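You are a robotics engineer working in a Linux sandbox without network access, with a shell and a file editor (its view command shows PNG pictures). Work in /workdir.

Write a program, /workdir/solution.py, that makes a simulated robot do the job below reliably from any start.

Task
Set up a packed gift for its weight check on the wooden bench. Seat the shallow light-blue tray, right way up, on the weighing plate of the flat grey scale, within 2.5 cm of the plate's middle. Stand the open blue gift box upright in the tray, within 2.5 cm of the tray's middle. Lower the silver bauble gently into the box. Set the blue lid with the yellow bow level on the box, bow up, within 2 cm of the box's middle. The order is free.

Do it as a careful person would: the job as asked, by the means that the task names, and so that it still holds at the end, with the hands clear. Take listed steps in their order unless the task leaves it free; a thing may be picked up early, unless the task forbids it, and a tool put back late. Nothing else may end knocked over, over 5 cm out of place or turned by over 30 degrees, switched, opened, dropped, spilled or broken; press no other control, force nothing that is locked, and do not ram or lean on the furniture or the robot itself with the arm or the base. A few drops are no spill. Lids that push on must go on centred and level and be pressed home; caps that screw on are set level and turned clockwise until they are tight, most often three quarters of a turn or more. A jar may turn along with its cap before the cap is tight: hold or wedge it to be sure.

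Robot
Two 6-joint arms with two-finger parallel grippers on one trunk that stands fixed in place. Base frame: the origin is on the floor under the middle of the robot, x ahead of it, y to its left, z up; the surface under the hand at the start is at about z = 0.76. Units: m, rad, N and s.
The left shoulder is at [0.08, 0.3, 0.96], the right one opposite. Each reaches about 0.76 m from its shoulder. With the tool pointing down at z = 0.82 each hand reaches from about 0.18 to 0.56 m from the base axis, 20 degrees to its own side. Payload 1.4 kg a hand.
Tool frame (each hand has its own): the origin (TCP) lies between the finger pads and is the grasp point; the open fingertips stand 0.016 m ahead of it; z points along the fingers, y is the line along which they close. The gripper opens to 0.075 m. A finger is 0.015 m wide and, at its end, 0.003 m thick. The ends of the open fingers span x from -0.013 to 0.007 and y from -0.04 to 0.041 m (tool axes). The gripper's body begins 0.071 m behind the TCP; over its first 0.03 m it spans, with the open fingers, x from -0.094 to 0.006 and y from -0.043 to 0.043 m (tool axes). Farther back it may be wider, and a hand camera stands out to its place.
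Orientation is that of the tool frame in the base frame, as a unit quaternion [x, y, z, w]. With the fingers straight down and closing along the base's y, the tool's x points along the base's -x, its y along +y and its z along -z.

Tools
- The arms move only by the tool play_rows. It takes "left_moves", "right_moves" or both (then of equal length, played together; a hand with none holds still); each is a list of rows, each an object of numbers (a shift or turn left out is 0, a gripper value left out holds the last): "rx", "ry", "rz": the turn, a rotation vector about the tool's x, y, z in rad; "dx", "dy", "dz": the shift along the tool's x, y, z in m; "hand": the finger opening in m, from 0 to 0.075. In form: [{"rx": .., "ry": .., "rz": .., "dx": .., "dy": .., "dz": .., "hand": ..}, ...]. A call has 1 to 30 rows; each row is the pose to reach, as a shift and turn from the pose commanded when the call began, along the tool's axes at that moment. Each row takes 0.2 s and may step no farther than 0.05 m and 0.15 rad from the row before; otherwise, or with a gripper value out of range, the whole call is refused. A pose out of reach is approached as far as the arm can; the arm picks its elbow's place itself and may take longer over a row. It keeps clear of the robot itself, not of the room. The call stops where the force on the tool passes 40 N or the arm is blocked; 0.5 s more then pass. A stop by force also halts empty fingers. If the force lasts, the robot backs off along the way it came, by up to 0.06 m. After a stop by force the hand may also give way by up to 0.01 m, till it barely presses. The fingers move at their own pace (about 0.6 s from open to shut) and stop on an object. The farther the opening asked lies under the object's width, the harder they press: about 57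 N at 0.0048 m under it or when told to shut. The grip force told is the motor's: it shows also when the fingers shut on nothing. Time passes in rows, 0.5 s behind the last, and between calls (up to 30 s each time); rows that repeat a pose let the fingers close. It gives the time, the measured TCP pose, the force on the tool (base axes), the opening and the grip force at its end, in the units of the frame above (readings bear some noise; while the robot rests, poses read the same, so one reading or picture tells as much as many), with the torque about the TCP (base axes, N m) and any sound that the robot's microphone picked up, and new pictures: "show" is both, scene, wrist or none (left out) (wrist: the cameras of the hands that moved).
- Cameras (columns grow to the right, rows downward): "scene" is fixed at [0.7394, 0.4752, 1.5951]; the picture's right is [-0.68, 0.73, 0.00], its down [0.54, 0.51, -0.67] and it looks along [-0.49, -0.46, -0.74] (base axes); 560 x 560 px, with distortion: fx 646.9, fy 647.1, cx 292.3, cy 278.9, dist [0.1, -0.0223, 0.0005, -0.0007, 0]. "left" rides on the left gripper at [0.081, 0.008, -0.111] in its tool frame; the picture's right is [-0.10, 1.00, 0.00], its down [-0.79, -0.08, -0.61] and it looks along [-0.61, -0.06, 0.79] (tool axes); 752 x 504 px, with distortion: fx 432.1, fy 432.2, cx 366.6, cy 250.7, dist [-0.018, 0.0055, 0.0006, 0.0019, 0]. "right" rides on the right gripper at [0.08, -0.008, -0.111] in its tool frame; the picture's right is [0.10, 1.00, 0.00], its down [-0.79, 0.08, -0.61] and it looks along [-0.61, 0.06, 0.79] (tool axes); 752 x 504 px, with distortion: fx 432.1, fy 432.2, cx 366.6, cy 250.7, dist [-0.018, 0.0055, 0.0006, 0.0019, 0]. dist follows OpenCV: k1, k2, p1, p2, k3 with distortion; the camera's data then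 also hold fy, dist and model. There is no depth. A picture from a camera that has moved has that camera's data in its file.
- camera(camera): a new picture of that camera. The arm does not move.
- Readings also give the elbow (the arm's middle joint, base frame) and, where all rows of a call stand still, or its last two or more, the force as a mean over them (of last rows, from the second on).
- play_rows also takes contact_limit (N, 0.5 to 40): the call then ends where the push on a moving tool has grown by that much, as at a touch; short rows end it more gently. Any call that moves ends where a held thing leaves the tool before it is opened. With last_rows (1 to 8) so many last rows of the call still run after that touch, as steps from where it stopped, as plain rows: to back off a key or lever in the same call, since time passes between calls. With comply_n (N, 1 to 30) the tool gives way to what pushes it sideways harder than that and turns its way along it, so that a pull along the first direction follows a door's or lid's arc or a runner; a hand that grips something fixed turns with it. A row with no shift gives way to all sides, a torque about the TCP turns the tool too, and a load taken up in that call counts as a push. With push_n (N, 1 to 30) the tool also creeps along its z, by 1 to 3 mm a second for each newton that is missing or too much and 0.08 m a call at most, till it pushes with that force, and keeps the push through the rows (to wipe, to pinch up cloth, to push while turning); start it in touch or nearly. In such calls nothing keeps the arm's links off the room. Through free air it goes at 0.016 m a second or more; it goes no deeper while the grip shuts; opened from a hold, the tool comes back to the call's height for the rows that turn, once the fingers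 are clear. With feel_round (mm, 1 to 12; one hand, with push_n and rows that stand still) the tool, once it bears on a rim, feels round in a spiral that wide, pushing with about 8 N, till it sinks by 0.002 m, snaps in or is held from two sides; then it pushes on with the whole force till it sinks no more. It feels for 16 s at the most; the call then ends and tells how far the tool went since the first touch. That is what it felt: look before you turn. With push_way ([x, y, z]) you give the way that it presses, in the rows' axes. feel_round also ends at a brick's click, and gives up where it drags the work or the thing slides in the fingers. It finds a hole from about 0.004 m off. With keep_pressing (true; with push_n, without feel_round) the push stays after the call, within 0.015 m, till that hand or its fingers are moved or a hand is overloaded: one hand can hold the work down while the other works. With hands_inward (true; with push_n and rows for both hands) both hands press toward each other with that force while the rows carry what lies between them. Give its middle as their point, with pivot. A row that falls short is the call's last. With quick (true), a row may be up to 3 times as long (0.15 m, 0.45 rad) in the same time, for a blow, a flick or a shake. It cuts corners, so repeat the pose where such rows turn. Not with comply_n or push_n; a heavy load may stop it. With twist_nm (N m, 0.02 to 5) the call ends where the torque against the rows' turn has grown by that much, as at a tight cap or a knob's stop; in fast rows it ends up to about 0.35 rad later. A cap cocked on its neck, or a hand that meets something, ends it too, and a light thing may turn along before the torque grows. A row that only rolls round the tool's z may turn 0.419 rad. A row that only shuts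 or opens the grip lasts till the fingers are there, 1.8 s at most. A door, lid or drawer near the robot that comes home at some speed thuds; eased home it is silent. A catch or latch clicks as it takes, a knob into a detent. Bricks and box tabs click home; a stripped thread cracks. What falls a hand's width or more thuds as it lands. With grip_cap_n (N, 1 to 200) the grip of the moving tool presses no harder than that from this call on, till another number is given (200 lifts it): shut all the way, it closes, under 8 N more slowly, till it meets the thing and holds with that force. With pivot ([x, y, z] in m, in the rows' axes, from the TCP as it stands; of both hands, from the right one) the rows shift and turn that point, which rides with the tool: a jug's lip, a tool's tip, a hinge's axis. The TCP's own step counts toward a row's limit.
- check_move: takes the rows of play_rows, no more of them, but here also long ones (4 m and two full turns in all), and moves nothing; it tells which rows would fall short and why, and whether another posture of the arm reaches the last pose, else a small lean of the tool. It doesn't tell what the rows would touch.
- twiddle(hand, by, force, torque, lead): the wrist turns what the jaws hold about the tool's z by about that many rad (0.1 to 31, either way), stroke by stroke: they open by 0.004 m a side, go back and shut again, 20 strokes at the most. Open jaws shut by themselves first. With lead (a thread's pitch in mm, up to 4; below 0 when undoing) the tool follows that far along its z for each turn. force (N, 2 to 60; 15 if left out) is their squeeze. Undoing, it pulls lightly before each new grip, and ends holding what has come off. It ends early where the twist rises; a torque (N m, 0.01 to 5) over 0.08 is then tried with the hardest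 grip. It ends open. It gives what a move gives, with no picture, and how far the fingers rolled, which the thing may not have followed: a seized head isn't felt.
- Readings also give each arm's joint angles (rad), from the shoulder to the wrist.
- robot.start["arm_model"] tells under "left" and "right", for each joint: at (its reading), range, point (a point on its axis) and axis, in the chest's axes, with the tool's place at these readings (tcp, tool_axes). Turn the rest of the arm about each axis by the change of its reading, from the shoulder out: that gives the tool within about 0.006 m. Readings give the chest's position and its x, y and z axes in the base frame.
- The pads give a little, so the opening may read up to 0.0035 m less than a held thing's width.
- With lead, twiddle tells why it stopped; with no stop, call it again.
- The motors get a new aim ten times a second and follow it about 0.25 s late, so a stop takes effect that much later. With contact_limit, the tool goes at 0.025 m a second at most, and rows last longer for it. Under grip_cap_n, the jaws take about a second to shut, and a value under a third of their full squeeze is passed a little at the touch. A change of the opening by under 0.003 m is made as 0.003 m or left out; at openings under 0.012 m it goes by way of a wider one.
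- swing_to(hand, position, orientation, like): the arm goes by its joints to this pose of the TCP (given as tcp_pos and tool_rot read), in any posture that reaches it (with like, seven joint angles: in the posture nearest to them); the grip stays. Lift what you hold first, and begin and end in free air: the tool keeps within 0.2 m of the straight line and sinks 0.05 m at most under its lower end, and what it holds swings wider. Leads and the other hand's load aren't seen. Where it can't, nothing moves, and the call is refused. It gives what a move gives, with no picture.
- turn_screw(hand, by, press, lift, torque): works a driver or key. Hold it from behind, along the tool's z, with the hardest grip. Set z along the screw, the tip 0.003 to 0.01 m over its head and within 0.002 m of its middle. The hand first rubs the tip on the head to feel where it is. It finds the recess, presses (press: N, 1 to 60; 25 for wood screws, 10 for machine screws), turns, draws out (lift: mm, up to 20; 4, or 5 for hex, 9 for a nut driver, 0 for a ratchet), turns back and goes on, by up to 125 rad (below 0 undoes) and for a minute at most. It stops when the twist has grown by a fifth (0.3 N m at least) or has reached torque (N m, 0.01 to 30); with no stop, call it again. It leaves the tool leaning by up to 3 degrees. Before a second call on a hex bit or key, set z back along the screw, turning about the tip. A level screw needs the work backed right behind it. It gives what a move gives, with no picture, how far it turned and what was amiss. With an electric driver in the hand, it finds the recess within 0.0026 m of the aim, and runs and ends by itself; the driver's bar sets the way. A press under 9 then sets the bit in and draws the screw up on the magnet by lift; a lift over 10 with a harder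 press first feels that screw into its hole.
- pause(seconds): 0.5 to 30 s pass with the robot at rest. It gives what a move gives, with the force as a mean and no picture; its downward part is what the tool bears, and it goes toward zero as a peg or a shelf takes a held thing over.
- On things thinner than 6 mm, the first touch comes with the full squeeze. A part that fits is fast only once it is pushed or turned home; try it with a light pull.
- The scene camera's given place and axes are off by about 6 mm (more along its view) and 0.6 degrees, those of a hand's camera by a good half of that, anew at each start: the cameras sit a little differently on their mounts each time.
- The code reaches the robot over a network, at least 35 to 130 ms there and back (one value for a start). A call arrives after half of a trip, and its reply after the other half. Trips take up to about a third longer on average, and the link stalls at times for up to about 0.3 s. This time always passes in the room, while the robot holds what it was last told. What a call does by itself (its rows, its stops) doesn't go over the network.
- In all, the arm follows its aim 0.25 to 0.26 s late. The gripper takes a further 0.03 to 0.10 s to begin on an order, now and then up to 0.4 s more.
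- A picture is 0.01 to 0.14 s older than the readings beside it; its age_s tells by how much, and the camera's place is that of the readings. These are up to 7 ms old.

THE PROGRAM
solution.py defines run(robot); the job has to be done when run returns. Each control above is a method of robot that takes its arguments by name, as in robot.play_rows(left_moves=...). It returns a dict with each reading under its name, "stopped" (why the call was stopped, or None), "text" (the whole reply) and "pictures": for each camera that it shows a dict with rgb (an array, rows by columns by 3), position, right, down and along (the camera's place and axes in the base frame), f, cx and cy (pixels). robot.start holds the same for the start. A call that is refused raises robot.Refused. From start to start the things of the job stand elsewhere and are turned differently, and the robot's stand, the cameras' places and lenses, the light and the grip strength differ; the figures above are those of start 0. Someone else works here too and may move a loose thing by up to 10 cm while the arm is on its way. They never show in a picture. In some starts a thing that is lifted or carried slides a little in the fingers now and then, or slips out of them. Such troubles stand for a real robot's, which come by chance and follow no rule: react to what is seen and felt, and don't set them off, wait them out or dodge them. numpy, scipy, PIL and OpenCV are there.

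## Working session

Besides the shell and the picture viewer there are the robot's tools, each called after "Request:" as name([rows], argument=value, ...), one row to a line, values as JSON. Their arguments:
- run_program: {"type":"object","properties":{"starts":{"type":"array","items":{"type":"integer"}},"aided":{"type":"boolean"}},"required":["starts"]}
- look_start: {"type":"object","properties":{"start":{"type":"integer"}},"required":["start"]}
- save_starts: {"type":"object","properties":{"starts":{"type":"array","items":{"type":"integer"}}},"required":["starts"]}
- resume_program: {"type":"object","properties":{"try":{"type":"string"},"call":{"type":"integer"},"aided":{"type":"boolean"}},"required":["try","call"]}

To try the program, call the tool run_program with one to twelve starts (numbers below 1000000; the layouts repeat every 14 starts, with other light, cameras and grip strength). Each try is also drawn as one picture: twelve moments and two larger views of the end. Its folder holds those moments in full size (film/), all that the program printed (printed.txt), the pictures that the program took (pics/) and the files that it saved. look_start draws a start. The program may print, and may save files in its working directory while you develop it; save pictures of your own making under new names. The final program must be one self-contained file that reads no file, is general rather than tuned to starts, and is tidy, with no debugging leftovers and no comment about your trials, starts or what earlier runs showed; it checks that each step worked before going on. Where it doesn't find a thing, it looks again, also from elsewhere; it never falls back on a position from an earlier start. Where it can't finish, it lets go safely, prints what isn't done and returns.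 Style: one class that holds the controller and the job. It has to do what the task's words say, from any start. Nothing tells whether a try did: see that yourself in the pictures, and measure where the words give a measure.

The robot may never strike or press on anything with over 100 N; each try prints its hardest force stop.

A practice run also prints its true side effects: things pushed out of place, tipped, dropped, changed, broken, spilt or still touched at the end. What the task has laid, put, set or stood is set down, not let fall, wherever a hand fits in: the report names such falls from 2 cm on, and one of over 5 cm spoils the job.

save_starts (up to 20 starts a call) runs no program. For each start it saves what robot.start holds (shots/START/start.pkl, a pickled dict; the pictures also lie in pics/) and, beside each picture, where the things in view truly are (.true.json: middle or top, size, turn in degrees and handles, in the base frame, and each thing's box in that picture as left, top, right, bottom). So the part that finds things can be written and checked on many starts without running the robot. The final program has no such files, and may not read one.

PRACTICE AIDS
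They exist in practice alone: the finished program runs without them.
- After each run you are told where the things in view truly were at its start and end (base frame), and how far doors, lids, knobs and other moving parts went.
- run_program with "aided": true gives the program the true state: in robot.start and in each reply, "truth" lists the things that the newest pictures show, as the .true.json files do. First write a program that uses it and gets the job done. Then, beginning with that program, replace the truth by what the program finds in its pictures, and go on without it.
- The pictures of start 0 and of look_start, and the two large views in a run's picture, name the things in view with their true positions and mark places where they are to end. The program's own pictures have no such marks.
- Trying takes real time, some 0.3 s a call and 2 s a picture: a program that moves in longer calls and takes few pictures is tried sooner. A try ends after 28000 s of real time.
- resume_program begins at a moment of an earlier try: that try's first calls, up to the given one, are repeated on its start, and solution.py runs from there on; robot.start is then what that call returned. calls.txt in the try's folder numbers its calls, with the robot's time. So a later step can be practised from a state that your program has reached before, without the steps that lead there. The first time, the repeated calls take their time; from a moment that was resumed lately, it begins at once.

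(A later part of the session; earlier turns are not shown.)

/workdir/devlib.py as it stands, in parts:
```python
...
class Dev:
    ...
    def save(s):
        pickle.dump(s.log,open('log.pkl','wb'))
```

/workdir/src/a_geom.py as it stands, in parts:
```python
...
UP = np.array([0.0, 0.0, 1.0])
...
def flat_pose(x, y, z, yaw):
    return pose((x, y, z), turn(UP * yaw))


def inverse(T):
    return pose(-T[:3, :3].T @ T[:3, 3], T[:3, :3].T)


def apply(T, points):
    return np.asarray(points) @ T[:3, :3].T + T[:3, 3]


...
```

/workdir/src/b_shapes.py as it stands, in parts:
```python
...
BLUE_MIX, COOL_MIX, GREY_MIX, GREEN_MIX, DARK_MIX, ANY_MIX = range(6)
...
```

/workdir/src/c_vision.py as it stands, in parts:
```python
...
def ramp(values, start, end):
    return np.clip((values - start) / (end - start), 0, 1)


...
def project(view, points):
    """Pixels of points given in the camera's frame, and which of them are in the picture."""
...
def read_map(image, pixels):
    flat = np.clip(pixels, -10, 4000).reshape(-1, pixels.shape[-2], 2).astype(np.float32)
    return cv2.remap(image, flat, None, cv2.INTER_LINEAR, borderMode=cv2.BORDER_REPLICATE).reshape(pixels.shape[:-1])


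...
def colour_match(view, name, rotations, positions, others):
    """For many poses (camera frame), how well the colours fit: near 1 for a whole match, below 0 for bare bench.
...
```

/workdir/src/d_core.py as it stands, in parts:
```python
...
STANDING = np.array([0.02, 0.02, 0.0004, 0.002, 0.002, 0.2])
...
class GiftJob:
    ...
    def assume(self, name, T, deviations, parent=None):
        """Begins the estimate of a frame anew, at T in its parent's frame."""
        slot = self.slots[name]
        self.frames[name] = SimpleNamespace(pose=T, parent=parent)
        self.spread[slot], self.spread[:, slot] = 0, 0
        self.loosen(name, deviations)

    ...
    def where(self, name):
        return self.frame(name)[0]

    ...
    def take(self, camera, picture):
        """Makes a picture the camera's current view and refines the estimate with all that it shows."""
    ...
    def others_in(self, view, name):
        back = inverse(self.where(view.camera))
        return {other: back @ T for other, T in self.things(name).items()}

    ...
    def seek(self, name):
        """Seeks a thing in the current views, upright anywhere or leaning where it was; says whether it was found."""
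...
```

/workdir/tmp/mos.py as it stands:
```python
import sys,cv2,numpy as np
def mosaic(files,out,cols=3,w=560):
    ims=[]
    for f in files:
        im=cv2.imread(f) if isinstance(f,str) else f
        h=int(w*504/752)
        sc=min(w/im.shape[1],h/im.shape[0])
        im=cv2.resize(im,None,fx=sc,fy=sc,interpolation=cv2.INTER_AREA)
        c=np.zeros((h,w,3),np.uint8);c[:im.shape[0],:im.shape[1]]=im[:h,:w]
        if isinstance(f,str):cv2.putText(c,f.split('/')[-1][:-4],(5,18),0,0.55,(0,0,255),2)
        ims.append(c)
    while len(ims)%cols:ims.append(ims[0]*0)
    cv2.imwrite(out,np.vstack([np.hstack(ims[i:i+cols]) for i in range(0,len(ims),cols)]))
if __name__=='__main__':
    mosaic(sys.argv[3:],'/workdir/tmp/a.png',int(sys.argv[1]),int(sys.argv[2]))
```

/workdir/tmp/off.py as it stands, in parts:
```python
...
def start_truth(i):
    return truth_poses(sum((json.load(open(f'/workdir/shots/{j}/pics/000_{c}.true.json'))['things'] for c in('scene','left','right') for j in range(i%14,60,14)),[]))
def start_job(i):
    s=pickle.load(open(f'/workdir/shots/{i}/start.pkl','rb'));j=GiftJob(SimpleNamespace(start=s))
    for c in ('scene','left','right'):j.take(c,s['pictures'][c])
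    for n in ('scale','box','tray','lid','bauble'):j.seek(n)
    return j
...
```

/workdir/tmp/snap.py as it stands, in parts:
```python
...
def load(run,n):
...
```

```bash
cd /workdir && cat devtail.py; cat build.sh; cat tmp/snap.py; ls *.py; ls tmp/*.py | head -80; cat runs/034_start131/pics/133_scene.json
```

```text
import pickle, time
RESUME=None
np.set_printoptions(precision=1, suppress=True, linewidth=200)
NAMES={'weighing tray':'tray','gift box':'box','box lid':'lid','parcel scale':'scale','round bauble':'bauble'}
class Spy:
    def __init__(s,robot):
        s.r=robot;s.start=robot.start;s.Refused=robot.Refused;s.n=0;s.truth=robot.start.get('truth');s.log=[];s.pics=3
    def __getattr__(s,name):
        def f(**k):
            o=getattr(s.r,name)(**k);s.n+=1;s.pics+=len(o.get('pictures') or {})
            if o.get('truth'):s.truth=o['truth']
            s.log.append((name,k,{a:b for a,b in o.items() if a!='pictures'}))
            return o
        return f
def mmdeg(d):return np.r_[d[:3]*1000,np.degrees(d[3:])]
class DevJob(GiftJob):
    def __init__(s,robot):
        s.f=open('dev.txt','w',buffering=1);spy=Spy(robot)
        if RESUME:spy.start=pickle.load(open('/workdir/shots/%s/start.pkl'%RESUME[0].split('start')[1],'rb'))
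        super().__init__(spy);s.grip=np.eye(4)
    def p(s,*a):print('#%d'%s.robot.n,*a,file=s.f)
    def innovation(s,camera,name,fit):
        r=super().innovation(camera,name,fit)
        if not hasattr(fit,'surprise'):fit.surprise=r[0]@r[3]@r[0]
        return r
    def take(s,camera,picture):
        state=pickle.dumps((s.frames,s.arms,s.spread,s.readings and {k:v for k,v in s.readings.items() if k!='pictures'}))
        before=s.things()
        super().take(camera,picture);v=s.views[camera];out=''
        pickle.dump((camera,{k:(cv2.imencode('.png',x)[1] if k=='rgb' else x) for k,x in picture.items()},state),open('snap%03d.pkl'%s.robot.n if s.robot.n else 'snap000%s.pkl'%camera,'wb'))
        for n in before:
            if n in v.seen:f=v.seen[n];out+=' %s:%d/%d/%.2f/%.2f/s%.0f'%(n,f.count,f.against,f.share,f.hue,f.surprise)
            else:
                f=s.best_fit(v,n)
                if f is not None:out+=' (%s:%d/%d/%.2f/%.2f)'%(n,f.count,f.against,f.share,f.hue)
        s.p('look',camera,'pic',s.robot.pics-1,out)
    def truth(s,*names):
        for t in s.robot.truth or ():
            n=NAMES.get(t['name'])
            if n in names and 'centre' in t:
                e=''
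                if n in s.frames:
                    T=s.where(n);e='est %s yaw %.1f lean %.1f'%(T[:3,3]*1000,np.degrees(yaw_of(T)),np.degrees(lean_of(T)))
                s.p('   truth',n,t['centre'],t['foot_top_z'],t['yaw'],t['tilt'],e)
    def sweep(s,hand,way,*a,**k):
        goal=way[-1];d0=apart(goal,s.where(hand))
        try:super().sweep(hand,way,*a,**k)
        finally:s.p('glide',hand,'%.0f'%(d0*1000),'to',(goal[:3,3]*1000).round(),'top %.0f'%(way[:,2,3].max()*1000),'err',mmdeg(difference(s.where(hand),goal)),'F',s.readings[hand+'_force'],'gap',s.gap(hand))
    def set_fingers(s,hand,gap,*a,**k):
        r=super().set_fingers(hand,gap,*a,**k);s.p('fingers',hand,gap,k,'->',s.gap(hand),s.readings[hand+'_grip_force'],r or '');return r
    def choose_grip(s,name,*a,**k):
        p=super().choose_grip(name,*a,**k)
        if not np.isfinite(p.cost):s.p('PLAN none',name,a[0][:2,3],np.degrees(yaw_of(a[0])));return p
        T=a[0]@p.grip;P=s.where(BASES[name])@p.way.poses[-1];G=P@p.grip;hd=lambda T:np.degrees(np.arctan2(-T[0,1],T[1,1]))
        s.p('PLAN %s%s %s tilt %.0f>%.0f hd %.0f>%.0f at %s seat %s c%.2f'%(name,'(cap)'*p.hold.delicate,p.hand,np.degrees(np.arccos(-T[2,2])),np.degrees(np.arccos(-G[2,2])),hd(T),hd(G),((G-P)[:2,3]*1000).round(),((p.way.poses[-1][:3,3]-SEATS[name])*1000).round(),p.cost));s.grip=p.grip;return p
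    def choose_way(s,name,hand,hold,grips,costs):
        p=super().choose_way(name,hand,hold,grips,costs)
        if np.ndim(costs)==0:G=s.where(BASES[name])@p.way.poses[-1]@p.grip;s.p('WAY tilt %.0f hd %.0f seat %s c%.2f'%(np.degrees(np.arccos(-G[2,2])),np.degrees(np.arctan2(-G[0,1],G[1,1])),((p.way.poses[-1][:3,3]-SEATS[name])*1000).round(),p.cost))
        return p
    def settle(s,hand,goal,tol,*a,**k):
        n=s.robot.n;super().settle(hand,goal,tol,*a,**k);e=s.miss(hand,goal,tol,*a)[0];s.p('settle %d calls miss %.1f'%(s.robot.n-n,np.linalg.norm(e)),mmdeg(e*tol))
    def creep(s,hand,goal,tol):
        n=s.robot.n;super().creep(hand,goal,tol);e=s.miss(hand,goal,tol)[0];s.p('creep %d calls miss %.1f'%(s.robot.n-n,np.linalg.norm(e)),mmdeg(e*tol))
    def confirm(s,names,*c):
        try:super().confirm(names,*c)
        finally:
          if names:
            n=names[0];s.truth(*names)
            if s.frames[n].parent in HANDS:s.p('   in hand',mmdeg(difference(inverse(s.frames[n].pose),s.grip)))
            if len(names)>1 or s.is_placed(n):
                T=s.relation(BASES[n],n)[0];s.p('   rel',n,(T[:3,3]-SEATS[n])*1000,'yaw %.1f lean %.1f doubt %.1f'%(np.degrees(wrapped(yaw_of(T),np.pi/2)),np.degrees(lean_of(T)),1000*s.doubt(BASES[n],n)))
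    def pick(s,name,hand,hold,grip):
        s.grip=grip;s.p('PICK',name,hand,(s.where(name)@grip)[:3,3]*1000);super().pick(name,hand,hold,grip)
    def fit_in(s,*a):
        r=super().fit_in(*a);s.p('FIT_IN',a[0],r);return r
    def seek_near(s,name):
        r=super().seek_near(name);s.p('seek_near',name,r);return r
    def first_look(s):
        if not RESUME:return super().first_look()
        import glob
        s.frames,s.arms,s.spread,s.readings,s.vouched,s.placed,s.put_aside_at,s.free,*more=pickle.load(open('/workdir/runs/'+RESUME[0]+'/state%03d.pkl'%RESUME[1],'rb'));s.robot.n=RESUME[1]
        s.free=s.free.reshape(OVER_BENCH.shape[:2])
        if more:s.hold,s.handled=more
    def survey(s):
        pickle.dump((s.frames,s.arms,s.spread,{k:v for k,v in s.readings.items() if k!='pictures'},s.vouched,s.placed,s.put_aside_at,s.free,s.hold,s.handled),open('state%03d.pkl'%s.robot.n,'wb'))
        s.p('SURVEY');super().survey();s.truth(*SHAPES);s.p('placed',s.placed,*['%s %s %.1f'%(n,(s.relation(BASES[n],n)[0][:3,3]-SEATS[n])*1000,np.degrees(lean_of(s.relation(BASES[n],n)[0]))) for n in s.placed])
    def seek(s,name,*a,**k):
        r=super().seek(name,*a,**k);s.p('seek',name,r,s.where(name)[:3,3]*1000 if r else '',[c for c,v in s.views.items() if name in v.seen]);return r
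    def done(s):
        pickle.dump(s.robot.log,open('log.pkl','wb'))
def run(robot):
    import builtins
    j=DevJob(robot);globals()['print']=lambda *a,**k:(builtins.print(*a,**k),'file' in k or j.p('SAY',*a))
    try:j.run()
    except Exception:
        import traceback;j.p('CRASH',traceback.format_exc());print('CRASH')
    finally:j.done()
_ct=GiftJob.centre_tray
def ct(s,*a):
    s.p('CENTRE before',s.way_to_middle()*1000);_ct(s,*a);s.p('CENTRE after',s.way_to_middle()*1000)
DevJob.centre_tray=ct
#!/bin/bash
# build.sh            -> final solution.py ; build.sh X.py -> with dev harness and X.py
cd /workdir
if [ -z "$1" ]; then cat src/*.py > solution.py; else cat src/*.py devtail.py "$@" > solution.py; fi
python3 -m py_compile solution.py
exec(open('/workdir/tmp/off.py').read())
def load(run,n):
    d=sorted(glob.glob(f'/workdir/runs/{run}*'))[0]
    camera,pic,state=pickle.load(open(f'{d}/snap{n:03d}.pkl','rb'));pic['rgb']=cv2.imdecode(pic['rgb'],1)
    j=GiftJob(SimpleNamespace(start=START));j.frames,j.arms,j.spread,j.readings=pickle.loads(state)
    for c in j.wood:
        q=pickle.load(open(f'{d}/snap000{c}.pkl','rb'))[1];j.wood[c]=wood_in(dict(rgb=cv2.imdecode(q['rgb'],1)))
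    for h,a in j.arms.items():
        if not hasattr(a,'read'):j.note_readings(h);a.mount=inverse(a.read)@camera_pose(pic)
    return j,camera,pic
START=pickle.load(open('/workdir/shots/0/start.pkl','rb'))
def draw(j,camera,only=None,dots=True):
    v=j.views[camera];sc=2 if camera=='scene' else 1.5;im=cv2.resize(v.rgb[:,:,::-1],None,fx=sc,fy=sc,interpolation=cv2.INTER_CUBIC);txt=''
    cov=cv2.resize(v.covered,im.shape[1::-1])>0.5
    im[cov]=im[cov]*[1,0.8,1]+[0,0,20]*(im[cov]<230)
    for n in j.things():
        f=v.seen.get(n) or j.best_fit(v,n)
        if f is None or (only and n not in only):continue
        txt+=(' %s:%d/%d/%.2f/%.2f/%.2f' if n in v.seen else ' (%s:%d/%d/%.2f/%.2f/%.2f)')%(n,f.count,f.against,f.share,f.match,f.hue)
        px=project(v,apply(f.pose,f.edges.places))[0]
        if dots:
          for t,h,g in zip(px,f.edges.hit,f.good):
            cv2.circle(im,tuple(((t+0.5)*sc*16-8).astype(int)),24,(0,255,0) if g else (0,0,255) if h else (255,0,255),-1,cv2.LINE_AA,4)
    if camera=='scene':
        c=project(v,apply(inverse(j.where('scene')),j.where(only[0] if only else 'scale')[:3,3]+UP*0.04))[0]*sc
        x,y=int(np.clip(c[0]-282,0,im.shape[1]-564)),int(np.clip(c[1]-189,0,im.shape[0]-378));im=cv2.resize(im[y:y+378,x:x+564],None,fx=2,fy=2)
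    else:im=np.ascontiguousarray(im[::-1,::-1])
    return im,txt
if __name__=='__main__':
    ims=[];only=[a for a in sys.argv[2:] if a in SHAPES]
    for n in [int(a) for a in sys.argv[2:] if a.isdigit()]:
        j,camera,pic=load(sys.argv[1],n);j.take(camera,pic);im,txt=draw(j,camera,only,'-n' not in sys.argv);print(n,camera,txt)
        cv2.putText(im,str(n),(5,30),0,1,(0,0,255),2);ims.append(im)
    cols=1 if len(ims)==1 else 2 if len(ims)<=4 else 3
    mosaic(ims,'/workdir/tmp/a.png',cols,{1:1100,2:750,3:600}[cols])
devlib.py
devtail.py
empty.py
exp1.py
exp2.py
exp3.py
exp4.py
explore1.py
explore2.py
explore3.py
solution.py
tmp/before_wrap.py
tmp/col.py
tmp/creep.py
tmp/kin.py
tmp/mos.py
tmp/off.py
tmp/off_old.py
tmp/ov.py
tmp/rej.py
tmp/snap.py
tmp/spots.py
tmp/t1.py
tmp/t10.py
tmp/t11.py
tmp/t12.py
tmp/t13.py
tmp/t14.py
tmp/t15.py
tmp/t16.py
tmp/t17.py
tmp/t18.py
tmp/t19.py
tmp/t2.py
tmp/t20.py
tmp/t21.py
tmp/t22.py
tmp/t23.py
tmp/t24.py
tmp/t25.py
tmp/t26.py
tmp/t27.py
tmp/t28.py
tmp/t29.py
tmp/t3.py
tmp/t30.py
tmp/t31.py
tmp/t32.py
tmp/t33.py
tmp/t34.py
tmp/t35.py
tmp/t36.py
tmp/t37.py
tmp/t38.py
tmp/t39.py
tmp/t4.py
tmp/t40.py
tmp/t41.py
tmp/t42.py
tmp/t43.py
tmp/t44.py
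tmp/t45.py
tmp/t46.py
tmp/t47.py
tmp/t48.py
tmp/t49.py
tmp/t5.py
tmp/t50.py
tmp/t51.py
tmp/t52.py
tmp/t53.py
tmp/t6.py
tmp/t7.py
tmp/t8.py
tmp/t9.py
tmp/tr.py
tmp/vdev.py
tmp/wrap.py
tmp/x_pinch.py
tmp/x_rim.py
tmp/x_step.py
{"position": [0.997, -0.3191, 1.4397], "right": [0.5137, 0.858, 0.0], "down": [0.5714, -0.3421, -0.7459], "along": [-0.64, 0.3832, -0.666], "f": 563.8, "cx": 292.3, "cy": 278.9, "fy": 564.0, "dist": [0.1, -0.0223, 0.0005, -0.0007, 0], "model": "radial", "age_s": 0.085}
```

```bash
cd /workdir && cp solution.py tmp/final_v1.py && rm -rf tmp/src_bak10 && cp -r src tmp/src_bak10 && cat > solution.py <<'E'
import numpy as np
from scipy.spatial.transform import Rotation
def run(robot):
    r=robot.start
    def show(r,tag):
        b=[t for t in r.get('truth') or () if t['name']=='round bauble']
        print(tag,r['time_s'],r['left_tcp_pos'],r['left_finger_gap'],r['left_grip_force'],r.get('stopped'),[(t.get('centre'),t.get('tilt')) for t in b])
    show(r,'start')
    for i,d in enumerate([(0,0,.02)]*6+[(0,-.03,0)]*4+[(0,.03,0)]*4):
        R=Rotation.from_quat(r['left_tool_rot']).as_matrix()
        v=R.T@np.array(d)
        s=np.linspace(0,1,7)[1:];s=s*s*(3-2*s)
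        r=robot.play_rows(left_moves=[dict(dx=k*v[0],dy=k*v[1],dz=k*v[2]) for k in s],show='wrist')
        show(r,i)
        if r['stopped']:break
E
```

```text
(no output)
```

Request:
resume_program(try="034_start131", call=107, aided=true)

```text
start 131: the program ran to its end; ended at 250 s after 7 calls; force stops 0; side effects: bauble was dropped, not set down; picture: runs/035_start131/film.png
truly, at the start (base frame, m): weighing tray middle [0.377, 0.213, 0.766], turned -90.0 degrees; parcel scale pan top [0.658, 0.03, 0.778], turned -90.0 degrees; gift box middle [0.511, -0.213, 0.808], turned 80.0 degrees; weighing tray floor top [0.377, 0.213, 0.762], turned -90.0 degrees; round bauble middle [0.661, 0.183, 0.797], turned 105.0 degrees; box lid middle [0.418, 0.032, 0.786], turned 173.0 degrees; stock card middle [0.625, -0.4, 0.76], turned -87.0 degrees; tall glitter penguin middle [0.682, 0.401, 0.942], turned -98.0 degrees; parcel scale tare button middle [0.554, -0.025, 0.779], slid to -0.0 (shut 0.0, open 0.002); ink pad middle [0.75, -0.33, 0.768], turned -90.0 degrees; parcel scale middle [0.64, 0.03, 0.769], turned -90.0 degrees; small glitter penguin middle [0.441, 0.68, 0.886], turned -90.0 degrees
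truly, at the end (base frame, m): weighing tray middle [0.661, 0.034, 0.784], turned -89.0 degrees; parcel scale pan top [0.658, 0.03, 0.778], turned -90.0 degrees; gift box middle [0.662, 0.028, 0.828], turned 90.0 degrees; weighing tray floor top [0.661, 0.034, 0.78], turned -89.0 degrees; round bauble middle [0.723, 0.187, 0.785], turned 108.0 degrees; gift box top [0.662, 0.028, 0.784], turned 90.0 degrees; box lid middle [0.418, 0.032, 0.786], turned 173.0 degrees; tall glitter penguin middle [0.682, 0.401, 0.942], turned -98.0 degrees; parcel scale middle [0.64, 0.03, 0.769], turned -90.0 degrees; parcel scale tare button middle [0.554, -0.025, 0.779], slid to -0.0 (shut 0.0, open 0.002); top right bench drawer middle [0.57, 0.17, 0.629], slid to 0.0 (shut 0.0, open 0.42); printer switch middle [0.963, 0.01, 0.85], turned to 9.0 degrees (shut 9.0, open -9.0); print key middle [0.963, -0.06, 0.849], slid to -0.0 (shut 0.0, open 0.002); price checker middle [0.985, 0.348, 0.995], turned -90.0 degrees; stock card middle [0.625, -0.4, 0.76], turned -87.0 degrees; data cable middle [1.034, 0.128, 0.764]
truly, parts that move: parcel scale tare button slides from 0 (shut) to 2 (open) mm: -0 at the start, -0 to -0 on the way, -0 at the end; printer switch turns from 9 (shut) to -9 (open) degrees: 9 at the start, 9 to 9 on the way, 9 at the end; print key slides from 0 (shut) to 2 (open) mm: -0 at the start, -0 to -0 on the way, -0 at the end; top right bench drawer slides from 0 (shut) to 420 (open) mm: 0 at the start, 0 to 0 on the way, 0 at the end
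start 236.7 [0.6496, 0.1814, 0.8585] 0.0136 13.3 None [([0.661, 0.184, 0.818], 1)]
0 238.5 [0.6493, 0.1822, 0.8785] 0.0136 13.3 None [([0.66, 0.184, 0.837], 1)]
1 240.4 [0.6495, 0.1811, 0.8981] 0.0136 13.4 None [([0.661, 0.184, 0.857], 1)]
2 242.2 [0.6499, 0.1815, 0.9183] 0.0136 13.5 None [([0.661, 0.184, 0.877], 1)]
3 244.0 [0.6498, 0.1817, 0.9381] 0.0136 13.5 None [([0.661, 0.183, 0.897], 1)]
4 245.9 [0.65, 0.1817, 0.9592] 0.0136 13.5 None [([0.662, 0.183, 0.918], 1)]
5 247.7 [0.6497, 0.1815, 0.9783] 0.0136 13.4 None [([0.661, 0.184, 0.937], 1)]
6 249.5 [0.6501, 0.1669, 0.9926] 0.0 6.3 stopped in row 4 (left hand): the held thing left the tool; the commanded pose is now the measured one [([0.723, 0.187, 0.785], 132)]
```

```bash
cd /workdir && python3 - <<'E'
s=open('solution.py').read()
s=s.replace("    show(r,'start')\n","    show(r,'start')\n    r=robot.play_rows(left_moves=[dict(hand=0.0)]*5,grip_cap_n=35,show='wrist');show(r,'harder')\n")
open('solution.py','w').write(s)
E
```

```text
(no output)
```

Request:
resume_program(try="034_start131", call=107, aided=true)

```text
start 131: the program ran to its end; ended at 264 s after 15 calls; force stops 0; side effects: bauble is still touched; picture: runs/036_start131/film.png
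truly, at the start (base frame, m): weighing tray middle [0.377, 0.213, 0.766], turned -90.0 degrees; parcel scale pan top [0.658, 0.03, 0.778], turned -90.0 degrees; gift box middle [0.511, -0.213, 0.808], turned 80.0 degrees; weighing tray floor top [0.377, 0.213, 0.762], turned -90.0 degrees; round bauble middle [0.661, 0.183, 0.797], turned 105.0 degrees; box lid middle [0.418, 0.032, 0.786], turned 173.0 degrees; stock card middle [0.625, -0.4, 0.76], turned -87.0 degrees; tall glitter penguin middle [0.682, 0.401, 0.942], turned -98.0 degrees; parcel scale tare button middle [0.554, -0.025, 0.779], slid to -0.0 (shut 0.0, open 0.002); ink pad middle [0.75, -0.33, 0.768], turned -90.0 degrees; parcel scale middle [0.64, 0.03, 0.769], turned -90.0 degrees; small glitter penguin middle [0.441, 0.68, 0.886], turned -90.0 degrees
truly, at the end (base frame, m): weighing tray middle [0.661, 0.034, 0.784], turned -89.0 degrees; parcel scale pan top [0.658, 0.03, 0.778], turned -90.0 degrees; gift box middle [0.662, 0.028, 0.828], turned 90.0 degrees; weighing tray floor top [0.661, 0.034, 0.78], turned -89.0 degrees; round bauble middle [0.662, 0.18, 0.941], turned 106.0 degrees; gift box top [0.662, 0.028, 0.784], turned 90.0 degrees; box lid middle [0.418, 0.032, 0.786], turned 173.0 degrees; tall glitter penguin middle [0.682, 0.401, 0.942], turned -98.0 degrees; parcel scale middle [0.64, 0.03, 0.769], turned -90.0 degrees; parcel scale tare button middle [0.554, -0.025, 0.779], slid to -0.0 (shut 0.0, open 0.002); top right bench drawer middle [0.57, 0.17, 0.629], slid to 0.0 (shut 0.0, open 0.42); printer switch middle [0.963, 0.01, 0.85], turned to 9.0 degrees (shut 9.0, open -9.0); price checker middle [0.985, 0.348, 0.995], turned -90.0 degrees; print key middle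 [0.963, -0.06, 0.849], slid to -0.0 (shut 0.0, open 0.002); stock card middle [0.625, -0.4, 0.76], turned -87.0 degrees; data cable middle [1.034, 0.128, 0.764]
truly, parts that move: parcel scale tare button slides from 0 (shut) to 2 (open) mm: -0 at the start, -0 to -0 on the way, -0 at the end; top right bench drawer slides from 0 (shut) to 420 (open) mm: 0 at the start, 0 to 0 on the way, 0 at the end; printer switch turns from 9 (shut) to -9 (open) degrees: 9 at the start, 9 to 9 on the way, 9 at the end; middle right bench drawer slides from 0 (shut) to 420 (open) mm: 0 at the start, 0 to 0 on the way, 0 at the end; print key slides from 0 (shut) to 2 (open) mm: -0 at the start, -0 to -0 on the way, -0 at the end; printer lid turns from 0 (shut) to 100 (open) degrees: -0 at the start, -0 to -0 on the way, -0 at the end
start 236.7 [0.6496, 0.1816, 0.8584] 0.0136 13.6 None [([0.661, 0.184, 0.818], 1)]
harder 238.3 [0.6495, 0.1817, 0.8593] 0.0136 32.7 None [([0.66, 0.184, 0.818], 1)]
0 240.2 [0.6498, 0.1812, 0.8789] 0.0136 33.2 None [([0.661, 0.183, 0.838], 1)]
1 242.0 [0.6503, 0.1811, 0.8999] 0.0136 32.5 None [([0.662, 0.183, 0.859], 1)]
2 243.8 [0.6498, 0.1816, 0.918] 0.0136 32.7 None [([0.661, 0.183, 0.877], 1)]
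3 245.7 [0.6497, 0.1811, 0.9382] 0.0136 32.7 None [([0.661, 0.183, 0.897], 1)]
4 247.5 [0.649, 0.1807, 0.959] 0.0136 33.0 None [([0.661, 0.183, 0.918], 1)]
5 249.3 [0.6497, 0.1817, 0.9796] 0.0136 32.9 None [([0.661, 0.183, 0.939], 1)]
6 251.1 [0.6502, 0.1534, 0.9946] 0.0136 33.1 None [([0.663, 0.157, 0.955], 2)]
7 253.0 [0.6503, 0.1228, 0.9955] 0.0136 32.8 None [([0.664, 0.126, 0.955], 2)]
8 254.8 [0.6499, 0.0945, 0.9954] 0.0136 32.6 None [([0.663, 0.098, 0.955], 2)]
9 256.6 [0.651, 0.0633, 0.9959] 0.0136 32.5 None [([0.665, 0.067, 0.955], 2)]
10 258.4 [0.6501, 0.0896, 0.9833] 0.0136 32.6 None [([0.661, 0.09, 0.942], 1)]
11 260.3 [0.6507, 0.1194, 0.983] 0.0136 32.6 None [([0.662, 0.12, 0.941], 1)]
12 262.1 [0.6506, 0.1489, 0.9832] 0.0136 32.8 None [([0.662, 0.149, 0.942], 1)]
13 263.9 [0.6508, 0.1795, 0.9827] 0.0136 32.4 None [([0.662, 0.18, 0.941], 1)]
```

```bash
cd /workdir && sed -i 's/grip_cap_n=35/grip_cap_n=15/' solution.py
```

```text
(no output)
```

Request:
resume_program(try="034_start131", call=107, aided=true)

```text
start 131: the program ran to its end; ended at 264 s after 15 calls; force stops 0; side effects: bauble is still touched; picture: runs/037_start131/film.png
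truly, at the start (base frame, m): weighing tray middle [0.377, 0.213, 0.766], turned -90.0 degrees; parcel scale pan top [0.658, 0.03, 0.778], turned -90.0 degrees; gift box middle [0.511, -0.213, 0.808], turned 80.0 degrees; weighing tray floor top [0.377, 0.213, 0.762], turned -90.0 degrees; round bauble middle [0.661, 0.183, 0.797], turned 105.0 degrees; box lid middle [0.418, 0.032, 0.786], turned 173.0 degrees; stock card middle [0.625, -0.4, 0.76], turned -87.0 degrees; tall glitter penguin middle [0.682, 0.401, 0.942], turned -98.0 degrees; parcel scale tare button middle [0.554, -0.025, 0.779], slid to -0.0 (shut 0.0, open 0.002); ink pad middle [0.75, -0.33, 0.768], turned -90.0 degrees; parcel scale middle [0.64, 0.03, 0.769], turned -90.0 degrees; small glitter penguin middle [0.441, 0.68, 0.886], turned -90.0 degrees
truly, at the end (base frame, m): weighing tray middle [0.661, 0.034, 0.784], turned -89.0 degrees; parcel scale pan top [0.658, 0.03, 0.778], turned -90.0 degrees; gift box middle [0.662, 0.028, 0.828], turned 90.0 degrees; weighing tray floor top [0.661, 0.034, 0.78], turned -89.0 degrees; round bauble middle [0.663, 0.179, 0.942], turned 106.0 degrees; gift box top [0.662, 0.028, 0.784], turned 90.0 degrees; box lid middle [0.418, 0.032, 0.786], turned 173.0 degrees; tall glitter penguin middle [0.682, 0.401, 0.942], turned -98.0 degrees; parcel scale middle [0.64, 0.03, 0.769], turned -90.0 degrees; parcel scale tare button middle [0.554, -0.025, 0.779], slid to -0.0 (shut 0.0, open 0.002); top right bench drawer middle [0.57, 0.17, 0.629], slid to 0.0 (shut 0.0, open 0.42); printer switch middle [0.963, 0.01, 0.85], turned to 9.0 degrees (shut 9.0, open -9.0); price checker middle [0.985, 0.348, 0.995], turned -90.0 degrees; print key middle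 [0.963, -0.06, 0.849], slid to -0.0 (shut 0.0, open 0.002); stock card middle [0.625, -0.4, 0.76], turned -87.0 degrees; data cable middle [1.034, 0.128, 0.764]
truly, parts that move: parcel scale tare button slides from 0 (shut) to 2 (open) mm: -0 at the start, -0 to -0 on the way, -0 at the end; top right bench drawer slides from 0 (shut) to 420 (open) mm: 0 at the start, 0 to 0 on the way, 0 at the end; printer switch turns from 9 (shut) to -9 (open) degrees: 9 at the start, 9 to 9 on the way, 9 at the end; middle right bench drawer slides from 0 (shut) to 420 (open) mm: 0 at the start, 0 to 0 on the way, 0 at the end; print key slides from 0 (shut) to 2 (open) mm: -0 at the start, -0 to -0 on the way, -0 at the end; printer lid turns from 0 (shut) to 100 (open) degrees: -0 at the start, -0 to -0 on the way, -0 at the end
start 236.7 [0.6496, 0.1816, 0.8584] 0.0136 13.6 None [([0.661, 0.184, 0.818], 1)]
harder 238.3 [0.6498, 0.1816, 0.8587] 0.0136 13.6 None [([0.661, 0.184, 0.818], 1)]
0 240.2 [0.6501, 0.1814, 0.8785] 0.0136 13.8 None [([0.662, 0.183, 0.837], 1)]
1 242.0 [0.65, 0.1812, 0.8981] 0.0136 13.3 None [([0.661, 0.183, 0.857], 1)]
2 243.8 [0.6497, 0.1815, 0.9181] 0.0136 13.5 None [([0.661, 0.184, 0.877], 1)]
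3 245.7 [0.6502, 0.1815, 0.9377] 0.0136 13.5 None [([0.662, 0.183, 0.897], 1)]
4 247.5 [0.6496, 0.1811, 0.9591] 0.0136 13.2 None [([0.661, 0.184, 0.918], 1)]
5 249.3 [0.6499, 0.1822, 0.9792] 0.0136 13.4 None [([0.661, 0.184, 0.938], 1)]
6 251.1 [0.6508, 0.1535, 0.9948] 0.0136 13.3 None [([0.664, 0.157, 0.955], 2)]
7 253.0 [0.6504, 0.1233, 0.9949] 0.0136 13.3 None [([0.664, 0.127, 0.955], 2)]
8 254.8 [0.6511, 0.0951, 0.9955] 0.0136 13.5 None [([0.665, 0.099, 0.955], 2)]
9 256.6 [0.651, 0.0637, 0.9958] 0.0136 13.8 None [([0.665, 0.067, 0.955], 2)]
10 258.4 [0.6506, 0.0894, 0.9844] 0.0136 12.9 None [([0.662, 0.09, 0.943], 1)]
11 260.3 [0.6501, 0.1194, 0.9829] 0.0136 13.1 None [([0.662, 0.12, 0.941], 1)]
12 262.1 [0.6507, 0.1498, 0.9838] 0.0136 13.5 None [([0.662, 0.15, 0.942], 1)]
13 263.9 [0.6513, 0.1786, 0.9832] 0.0136 13.4 None [([0.663, 0.179, 0.942], 1)]
```

Request:
save_starts(starts=[131])

```text
shots/131: start.pkl, pics/000_scene.true.json, pics/000_right.true.json, pics/000_left.true.json
```

```bash
cd /workdir && ./build.sh && cat tmp/off.py && sed -n 60,200p src/a_geom.py && python3 - <<'E'
from PIL import Image
d='runs/034_start131/pics/'
names=['138_left','141_left','144_right','148_left','151_right','154_right']
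W=Image.new('RGB',(1504,1512))
for i,n in enumerate(names):W.paste(Image.open(d+n+'.png').convert('RGB').rotate(180),(752*(i%2),504*(i//2)))
W.resize((1200,1206)).save('tmp/a.png')
E
```

```text
import time,sys,pickle,json,numpy as np,cv2,glob
sys.path.insert(0,'/workdir/tmp')
from mos import mosaic
np.set_printoptions(precision=2,suppress=True,linewidth=200)
exec(compile(''.join(open(f).read() for f in sorted(glob.glob('/workdir/src/*.py'))),'all','exec'))
NAMES={'weighing tray':'tray','gift box':'box','box lid':'lid','parcel scale':'scale','round bauble':'bauble'}
def truth_poses(truth):
    out={}
    for t in truth:
        if t['name'] in NAMES and 'centre' in t:
            n=NAMES[t['name']];c=t['centre']
            out[n]=flat_pose(c[0],c[1],t['foot_top_z'][0]+(0.03 if n=='bauble' else 0),np.radians(t['yaw']))
    return out
def start_truth(i):
    return truth_poses(sum((json.load(open(f'/workdir/shots/{j}/pics/000_{c}.true.json'))['things'] for c in('scene','left','right') for j in range(i%14,60,14)),[]))
def start_job(i):
    s=pickle.load(open(f'/workdir/shots/{i}/start.pkl','rb'));j=GiftJob(SimpleNamespace(start=s))
    for c in ('scene','left','right'):j.take(c,s['pictures'][c])
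    for n in ('scale','box','tray','lid','bauble'):j.seek(n)
    return j
def wire(im,view,pts,sc,col):
    if pts[:,2].min()>0.01:
        cv2.polylines(im,[cv2.convexHull(((project(view,pts)[0]+0.5)*sc).astype(np.int32))],True,col,1,cv2.LINE_AA)

_mv=make_view
def make_view(p,w):
    v=_mv(p,w);v.rgb=p['rgb'];return v
_inn=GiftJob.innovation
def inn(s,c,n,fit):
    r=_inn(s,c,n,fit)
    if not hasattr(fit,'surprise'):fit.surprise=r[0]@r[3]@r[0]
    return r
GiftJob.innovation=inn
    rotation = Rotation.from_matrix(A[..., :3, :3] @ B[..., :3, :3].swapaxes(-1, -2))
    return np.concatenate([A[..., :3, 3] - B[..., :3, 3], rotation.as_rotvec()], -1)


def apart(A, B, size=0.1):
    """How far the points of a thing of this size lie from each other at two poses, roughly."""
    return np.linalg.norm(difference(A, B) * np.repeat([1, size], 3), axis=-1)


def lever(offset):
    """Turns a nudge of a frame into the nudge of a point that rides at this offset from it."""
    matrix = np.eye(6)
    matrix[:3, 3:] = np.cross(offset, np.eye(3))
    return matrix


def in_axes_of(T):
    """Turns a nudge in the axes of T into one in its parent's axes."""
    return np.kron(np.eye(2), T[:3, :3])


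def yaw_of(T):
    return np.arctan2(T[1, 0], T[0, 0])


def lean_of(T):
    return np.arccos(np.clip(T[2, 2], -1, 1))


def between(A, B, spacing=0.02):
    """Poses along the straight way from A to B."""
    return nudged(A, np.linspace(0, 1, 2 + int(apart(A, B, 0.15) / spacing))[:, None] * difference(B, A))


def taut(heights):
    """The heights of a string pulled tight over these."""
    index = np.arange(len(heights))
    return np.max([np.interp(index, [0, a, b, index[-1]], heights[[0, a, b, -1]])
                   for a in index for b in index[a:]] + [heights], 0)


def wrapped(angle, period=2 * np.pi):
    return (angle + period / 2) % period - period / 2


def hand_axes(heading, tilt):
    """Fingers that close level and point down, raised by tilt toward the heading."""
    return turn(UP * heading) @ turn([0, -tilt, 0]) @ np.diag([-1.0, 1.0, -1.0])


# ---------------------------------------------------------------- arms

HANDS = ("left", "right")
DRIVEN = [0, 1, 3, 4, 5, 6]
JOINT_FRICTION = np.array([0.004, 0.015, 0.007, 0.006, 0.005, 0.0045])
JOINT_JERK = np.array([0.0006, 0.002, 0.004, 0.003, 0.001, 0.001])
JOINT_JUMP = np.array([0.002, 0.01, 0.009, 0.0035, 0.003, 0.004])


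def make_arm(model, chest):
    axes = np.array(model["axis"])[DRIVEN]
    return SimpleNamespace(
        points=apply(chest, model["point"])[DRIVEN],
        axes=axes / np.linalg.norm(axes, axis=1, keepdims=True) @ chest[:3, :3].T,
        at=np.array(model["at"])[DRIVEN], limits=np.array(model["range"])[DRIVEN].T,
        tool=chest @ pose(model["tcp"], Rotation.from_matrix(np.transpose(model["tool_axes"])).as_matrix()))


def arm_chain(arm, joints):
    """The tool's pose, its Jacobian and the joints' places, for one or many sets of joint angles."""
    T, points, axes = pose(np.zeros(joints.shape[:-1] + (3,))), [], []
    for point, axis, angle in zip(arm.points, arm.axes, (joints - arm.at).T):
        points.append(T[..., :3, :3] @ point + T[..., :3, 3])
        axes.append(T[..., :3, :3] @ axis)
        rotation = turn(np.multiply.outer(angle, axis))
        T = T @ pose(point - rotation @ point, rotation)
    T, points, axes = T @ arm.tool, np.stack(points, -2), np.stack(axes, -2)
    return T, np.concatenate([np.cross(axes, T[..., None, :3, 3] - points), axes], -1).swapaxes(-1, -2), points


def burden(arm, tools):
    """How each joint's sag and friction scale with the reach."""
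    reach = np.linalg.norm(tools[..., :2, 3] - arm.points[0, :2], axis=-1)
    return np.where(np.arange(6) == 1, 0.25 + 1.3 * reach[..., None], 1.0)


def arm_solve(arm, goals, start, rounds=25):
    """Joint angles that bring the tool to one or many poses, and how far each falls short."""
    joints, weight = np.broadcast_to(start, goals.shape[:-2] + (6,)), np.repeat([1, 0.2], 3)
    for _ in range(rounds):
        T, jacobian, _ = arm_chain(arm, joints)
        error, slope = difference(goals, T) * weight, jacobian * weight[:, None]
        short = np.linalg.norm(error, axis=-1)
        if short.max() < 1e-5:
            break
        back = slope.swapaxes(-1, -2)
        step = np.linalg.solve(back @ slope + (1e-5 + 0.02 * short[..., None, None]) * np.eye(6),
                               back @ error[..., None])[..., 0]
        joints = np.clip(joints + step / np.maximum(np.abs(step).max(-1, keepdims=True) / 0.4, 1), *arm.limits)
    return joints, short
```

View /workdir/tmp/a.png

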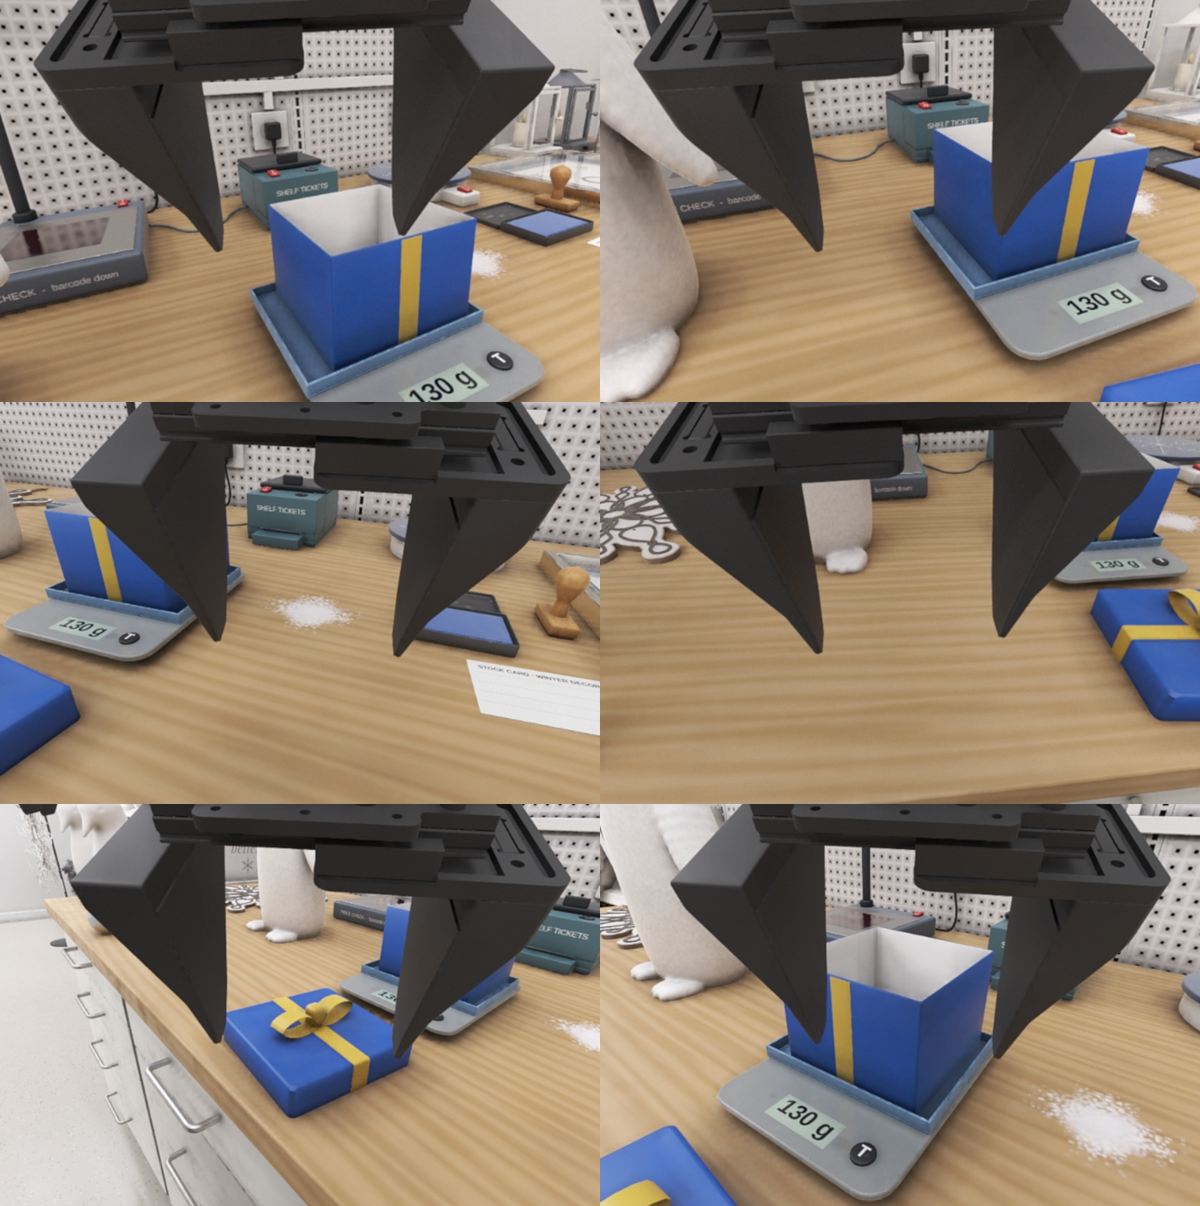

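```bash
cd /workdir && cat > tmp/t54.py <<'E'
exec(open('/workdir/tmp/off.py').read())
def pic(path):
    p=json.load(open(path+'.json'));p['rgb']=cv2.imread(path+'.png')[:,:,::-1].copy();return p
j=start_job(131);j.views.clear()
j.assume('tray',flat_pose(.661,.034,.778,np.radians(-89)),STANDING/3);j.assume('box',flat_pose(.662,.028,.78,np.pi/2),STANDING/3)
_ft=fit_thing
def fit_thing(v,n,*a,**k):
    f=_ft(v,n,*a,**k)
    if n=='bauble' and f is not None:print('  fit',(j.where('scene')@f.pose)[:3,3]*1000,f.count,f.against,'%.2f %.2f %.2f'%(f.share,f.match,f.hue),f.convincing,f.strong)
    return f
for n in (133,159):
    j.take('scene',pic(f'runs/034_start131/pics/{n}_scene'));v=j.views['scene']
    print(n,list(v.seen));print(j.seek('bauble'))
    T=inverse(j.where('scene'))@flat_pose(.376,.587,.79,0);print(colour_match(v,'bauble',T[None,:3,:3],T[None,:3,3],j.others_in(v,'bauble')),project(v,T[:3,3])[0])
c=project(v,T[:3,3])[0].astype(int);x0,y0=c[0]-45,c[1]-45
crop=lambda a:cv2.resize(a[y0:y0+90,x0:x0+85],None,fx=5,fy=5,interpolation=cv2.INTER_CUBIC)
g=lambda a:np.dstack([np.clip(a*255,0,255).astype(np.uint8)]*3)
cv2.imwrite('tmp/a.png',np.hstack([crop(v.rgb[:,:,::-1]),crop(g(v.colours['shiny'])),crop(g(v.colours['wood']))]))
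E
OMP_NUM_THREADS=1 python3 tmp/t54.py
```

```text
  fit [662.83 181.42 790.29] 5 8 0.17 -0.42 -0.92 False False
  fit [662.83 181.43 790.29] 5 8 0.17 -0.42 -0.92 False False
  fit [662.83 181.41 790.29] 5 8 0.17 -0.42 -0.92 False False
  fit [662.99 181.33 790.21] 5 8 0.17 -0.42 -0.92 False False
  fit [662.99 181.35 790.21] 5 8 0.17 -0.42 -0.92 False False
  fit [662.99 181.33 790.21] 5 8 0.17 -0.42 -0.92 False False
133 ['lid', 'box', 'scale']
  fit [588.23 -44.06 808.14] 17 0 0.61 0.61 0.83 False False
  fit [ 634.37 -365.87  790.01] 12 0 0.41 0.61 0.97 False False
  fit [652.79 336.04 790.05] 14 0 0.50 0.74 0.97 False False
  fit [662.01 179.43 789.92] 6 7 0.21 -0.47 -0.92 False False
  fit [662.01 179.43 789.92] 6 7 0.21 -0.47 -0.92 False False
False
(array([0.35]), array([0.81])) [516.79 189.25]
159 ['lid', 'box', 'scale']
  fit [588.96 -44.78 808.18] 17 0 0.59 0.61 0.84 False False
  fit [ 634.28 -365.93  790.02] 12 0 0.41 0.61 0.97 False False
  fit [657.9  336.84 790.07] 17 0 0.65 0.64 0.96 False False
False
(array([0.37]), array([0.87])) [516.93 188.89]
```

View /workdir/tmp/a.png

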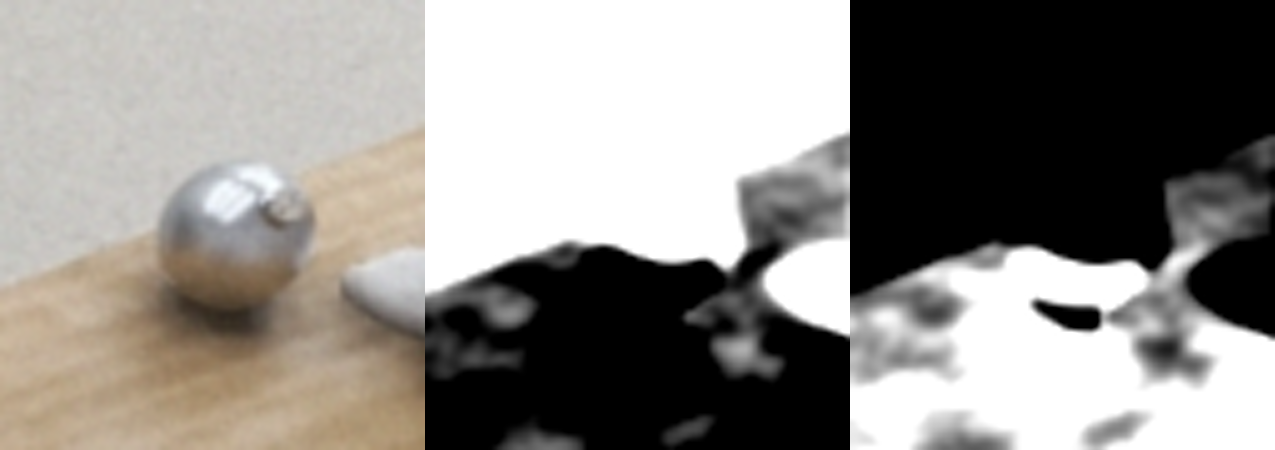

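```bash
cd /workdir && cat > tmp/t55.py <<'E'
exec(open('/workdir/tmp/off.py').read())
def pic(path):
    p=json.load(open(path+'.json'));p['rgb']=cv2.imread(path+'.png')[:,:,::-1].copy();return p
def roundness(view, middles, radius, ks=(0.85,1.15,1.45)):
    facing = middles / np.linalg.norm(middles, axis=1, keepdims=True)
    across = np.cross(facing, [0, 1, 0]);across/=np.linalg.norm(across,axis=1,keepdims=True)
    angles = np.arange(24)[:, None] * np.pi / 12
    out = np.cos(angles) * across[:, None] + np.sin(angles) * np.cross(facing, across)[:, None]
    rings = [project(view, middles[:, None] + radius * k * out)[0] for k in ks]
    inner, outer, beyond = (np.stack([read_map(view.mixes[m], ring) for m in (COOL_MIX, DARK_MIX)], -1) for ring in rings)
    step = np.linalg.norm(inner - outer, axis=-1) - np.linalg.norm(outer - beyond, axis=-1)
    return ramp(step, 0.0, 0.15).mean(1)
def rank(j,cam,true,step=0.01,show=None):
    v=j.views[cam];camera=j.where(v.camera);back=inverse(camera)
    places=np.array([(x,y,0.79) for x in np.arange(0.14,0.88,step) for y in np.arange(-0.75,0.75,step)])
    places=places[np.min([np.linalg.norm(places-a.points[0],axis=1) for a in j.arms.values()],axis=0)<0.78]
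    px,seen=project(v,apply(back,places+UP*0.0))
    places=places[seen&(read_map(cv2.blur(v.colours['shiny'],(15,15)),px[None])[0]>0.25)]
    if not len(places):return
    m=colour_match(v,'bauble',np.tile(back[:3,:3],(len(places),1,1)),apply(back,places),j.others_in(v,'bauble'))[0]
    r=roundness(v,apply(back,places),0.03)
    out=[]
    for name,s in (('col',m),('round',np.where(m>0.1,r,-1)),('sum',m+2*r)):
        s=s.copy();k=0;res=None;oth=[]
        while s.max()>-0.5 and k<25:
            i=s.argmax()
            if np.linalg.norm(places[i,:2]-true)<0.025 and res is None:res=(k,round(float(s[i]),2))
            else:oth.append(round(float(s[i]),2))
            k+=1;s[np.linalg.norm(places-places[i],axis=1)<0.018]=-1
        out.append((name,res,oth[:2]))
    return out
if __name__=='__main__':
    j=start_job(131);j.views.clear()
    j.assume('tray',flat_pose(.661,.034,.778,np.radians(-89)),STANDING/3);j.assume('box',flat_pose(.662,.028,.78,np.pi/2),STANDING/3)
    j.take('scene',pic('runs/034_start131/pics/133_scene'))
    for st in (0.01,0.005):print(rank(j,'scene',[.376,.587],st))
    for i in range(0,60,5):
        j=start_job(i);T=start_truth(i)['bauble']
        for c in ('scene','left'):
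            if project(j.views[c],apply(inverse(j.where(j.views[c].camera)),T[:3,3]))[1]:print(i,c,'bauble' in j.views[c].seen,rank(j,c,T[:2,3],0.005))
E
OMP_NUM_THREADS=1 python3 tmp/t55.py
```

```text
[('col', (10, 0.45), [0.79, 0.72]), ('round', (1, 0.61), [0.71, 0.52]), ('sum', (3, 1.59), [1.94, 1.73])]Traceback (most recent call last):
  File "/workdir/tmp/t55.py", line 36, in <module>
    for st in (0.01,0.005):print(rank(j,'scene',[.376,.587],st))
                                 ~~~~^^^^^^^^^^^^^^^^^^^^^^^^^^
  File "/workdir/tmp/t55.py", line 18, in rank
    places=places[seen&(read_map(cv2.blur(v.colours['shiny'],(15,15)),px[None])[0]>0.25)]
                        ~~~~~~~~^^^^^^^^^^^^^^^^^^^^^^^^^^^^^^^^^^^^^^^^^^^^^^^
  File "all", line 576, in read_map
cv2.error: OpenCV(4.12.0) /io/opencv/modules/imgproc/src/imgwarp.cpp:1713: error: (-215:Assertion failed) dst.cols < SHRT_MAX && dst.rows < SHRT_MAX && src.cols < SHRT_MAX && src.rows < SHRT_MAX in function 'remap'
```

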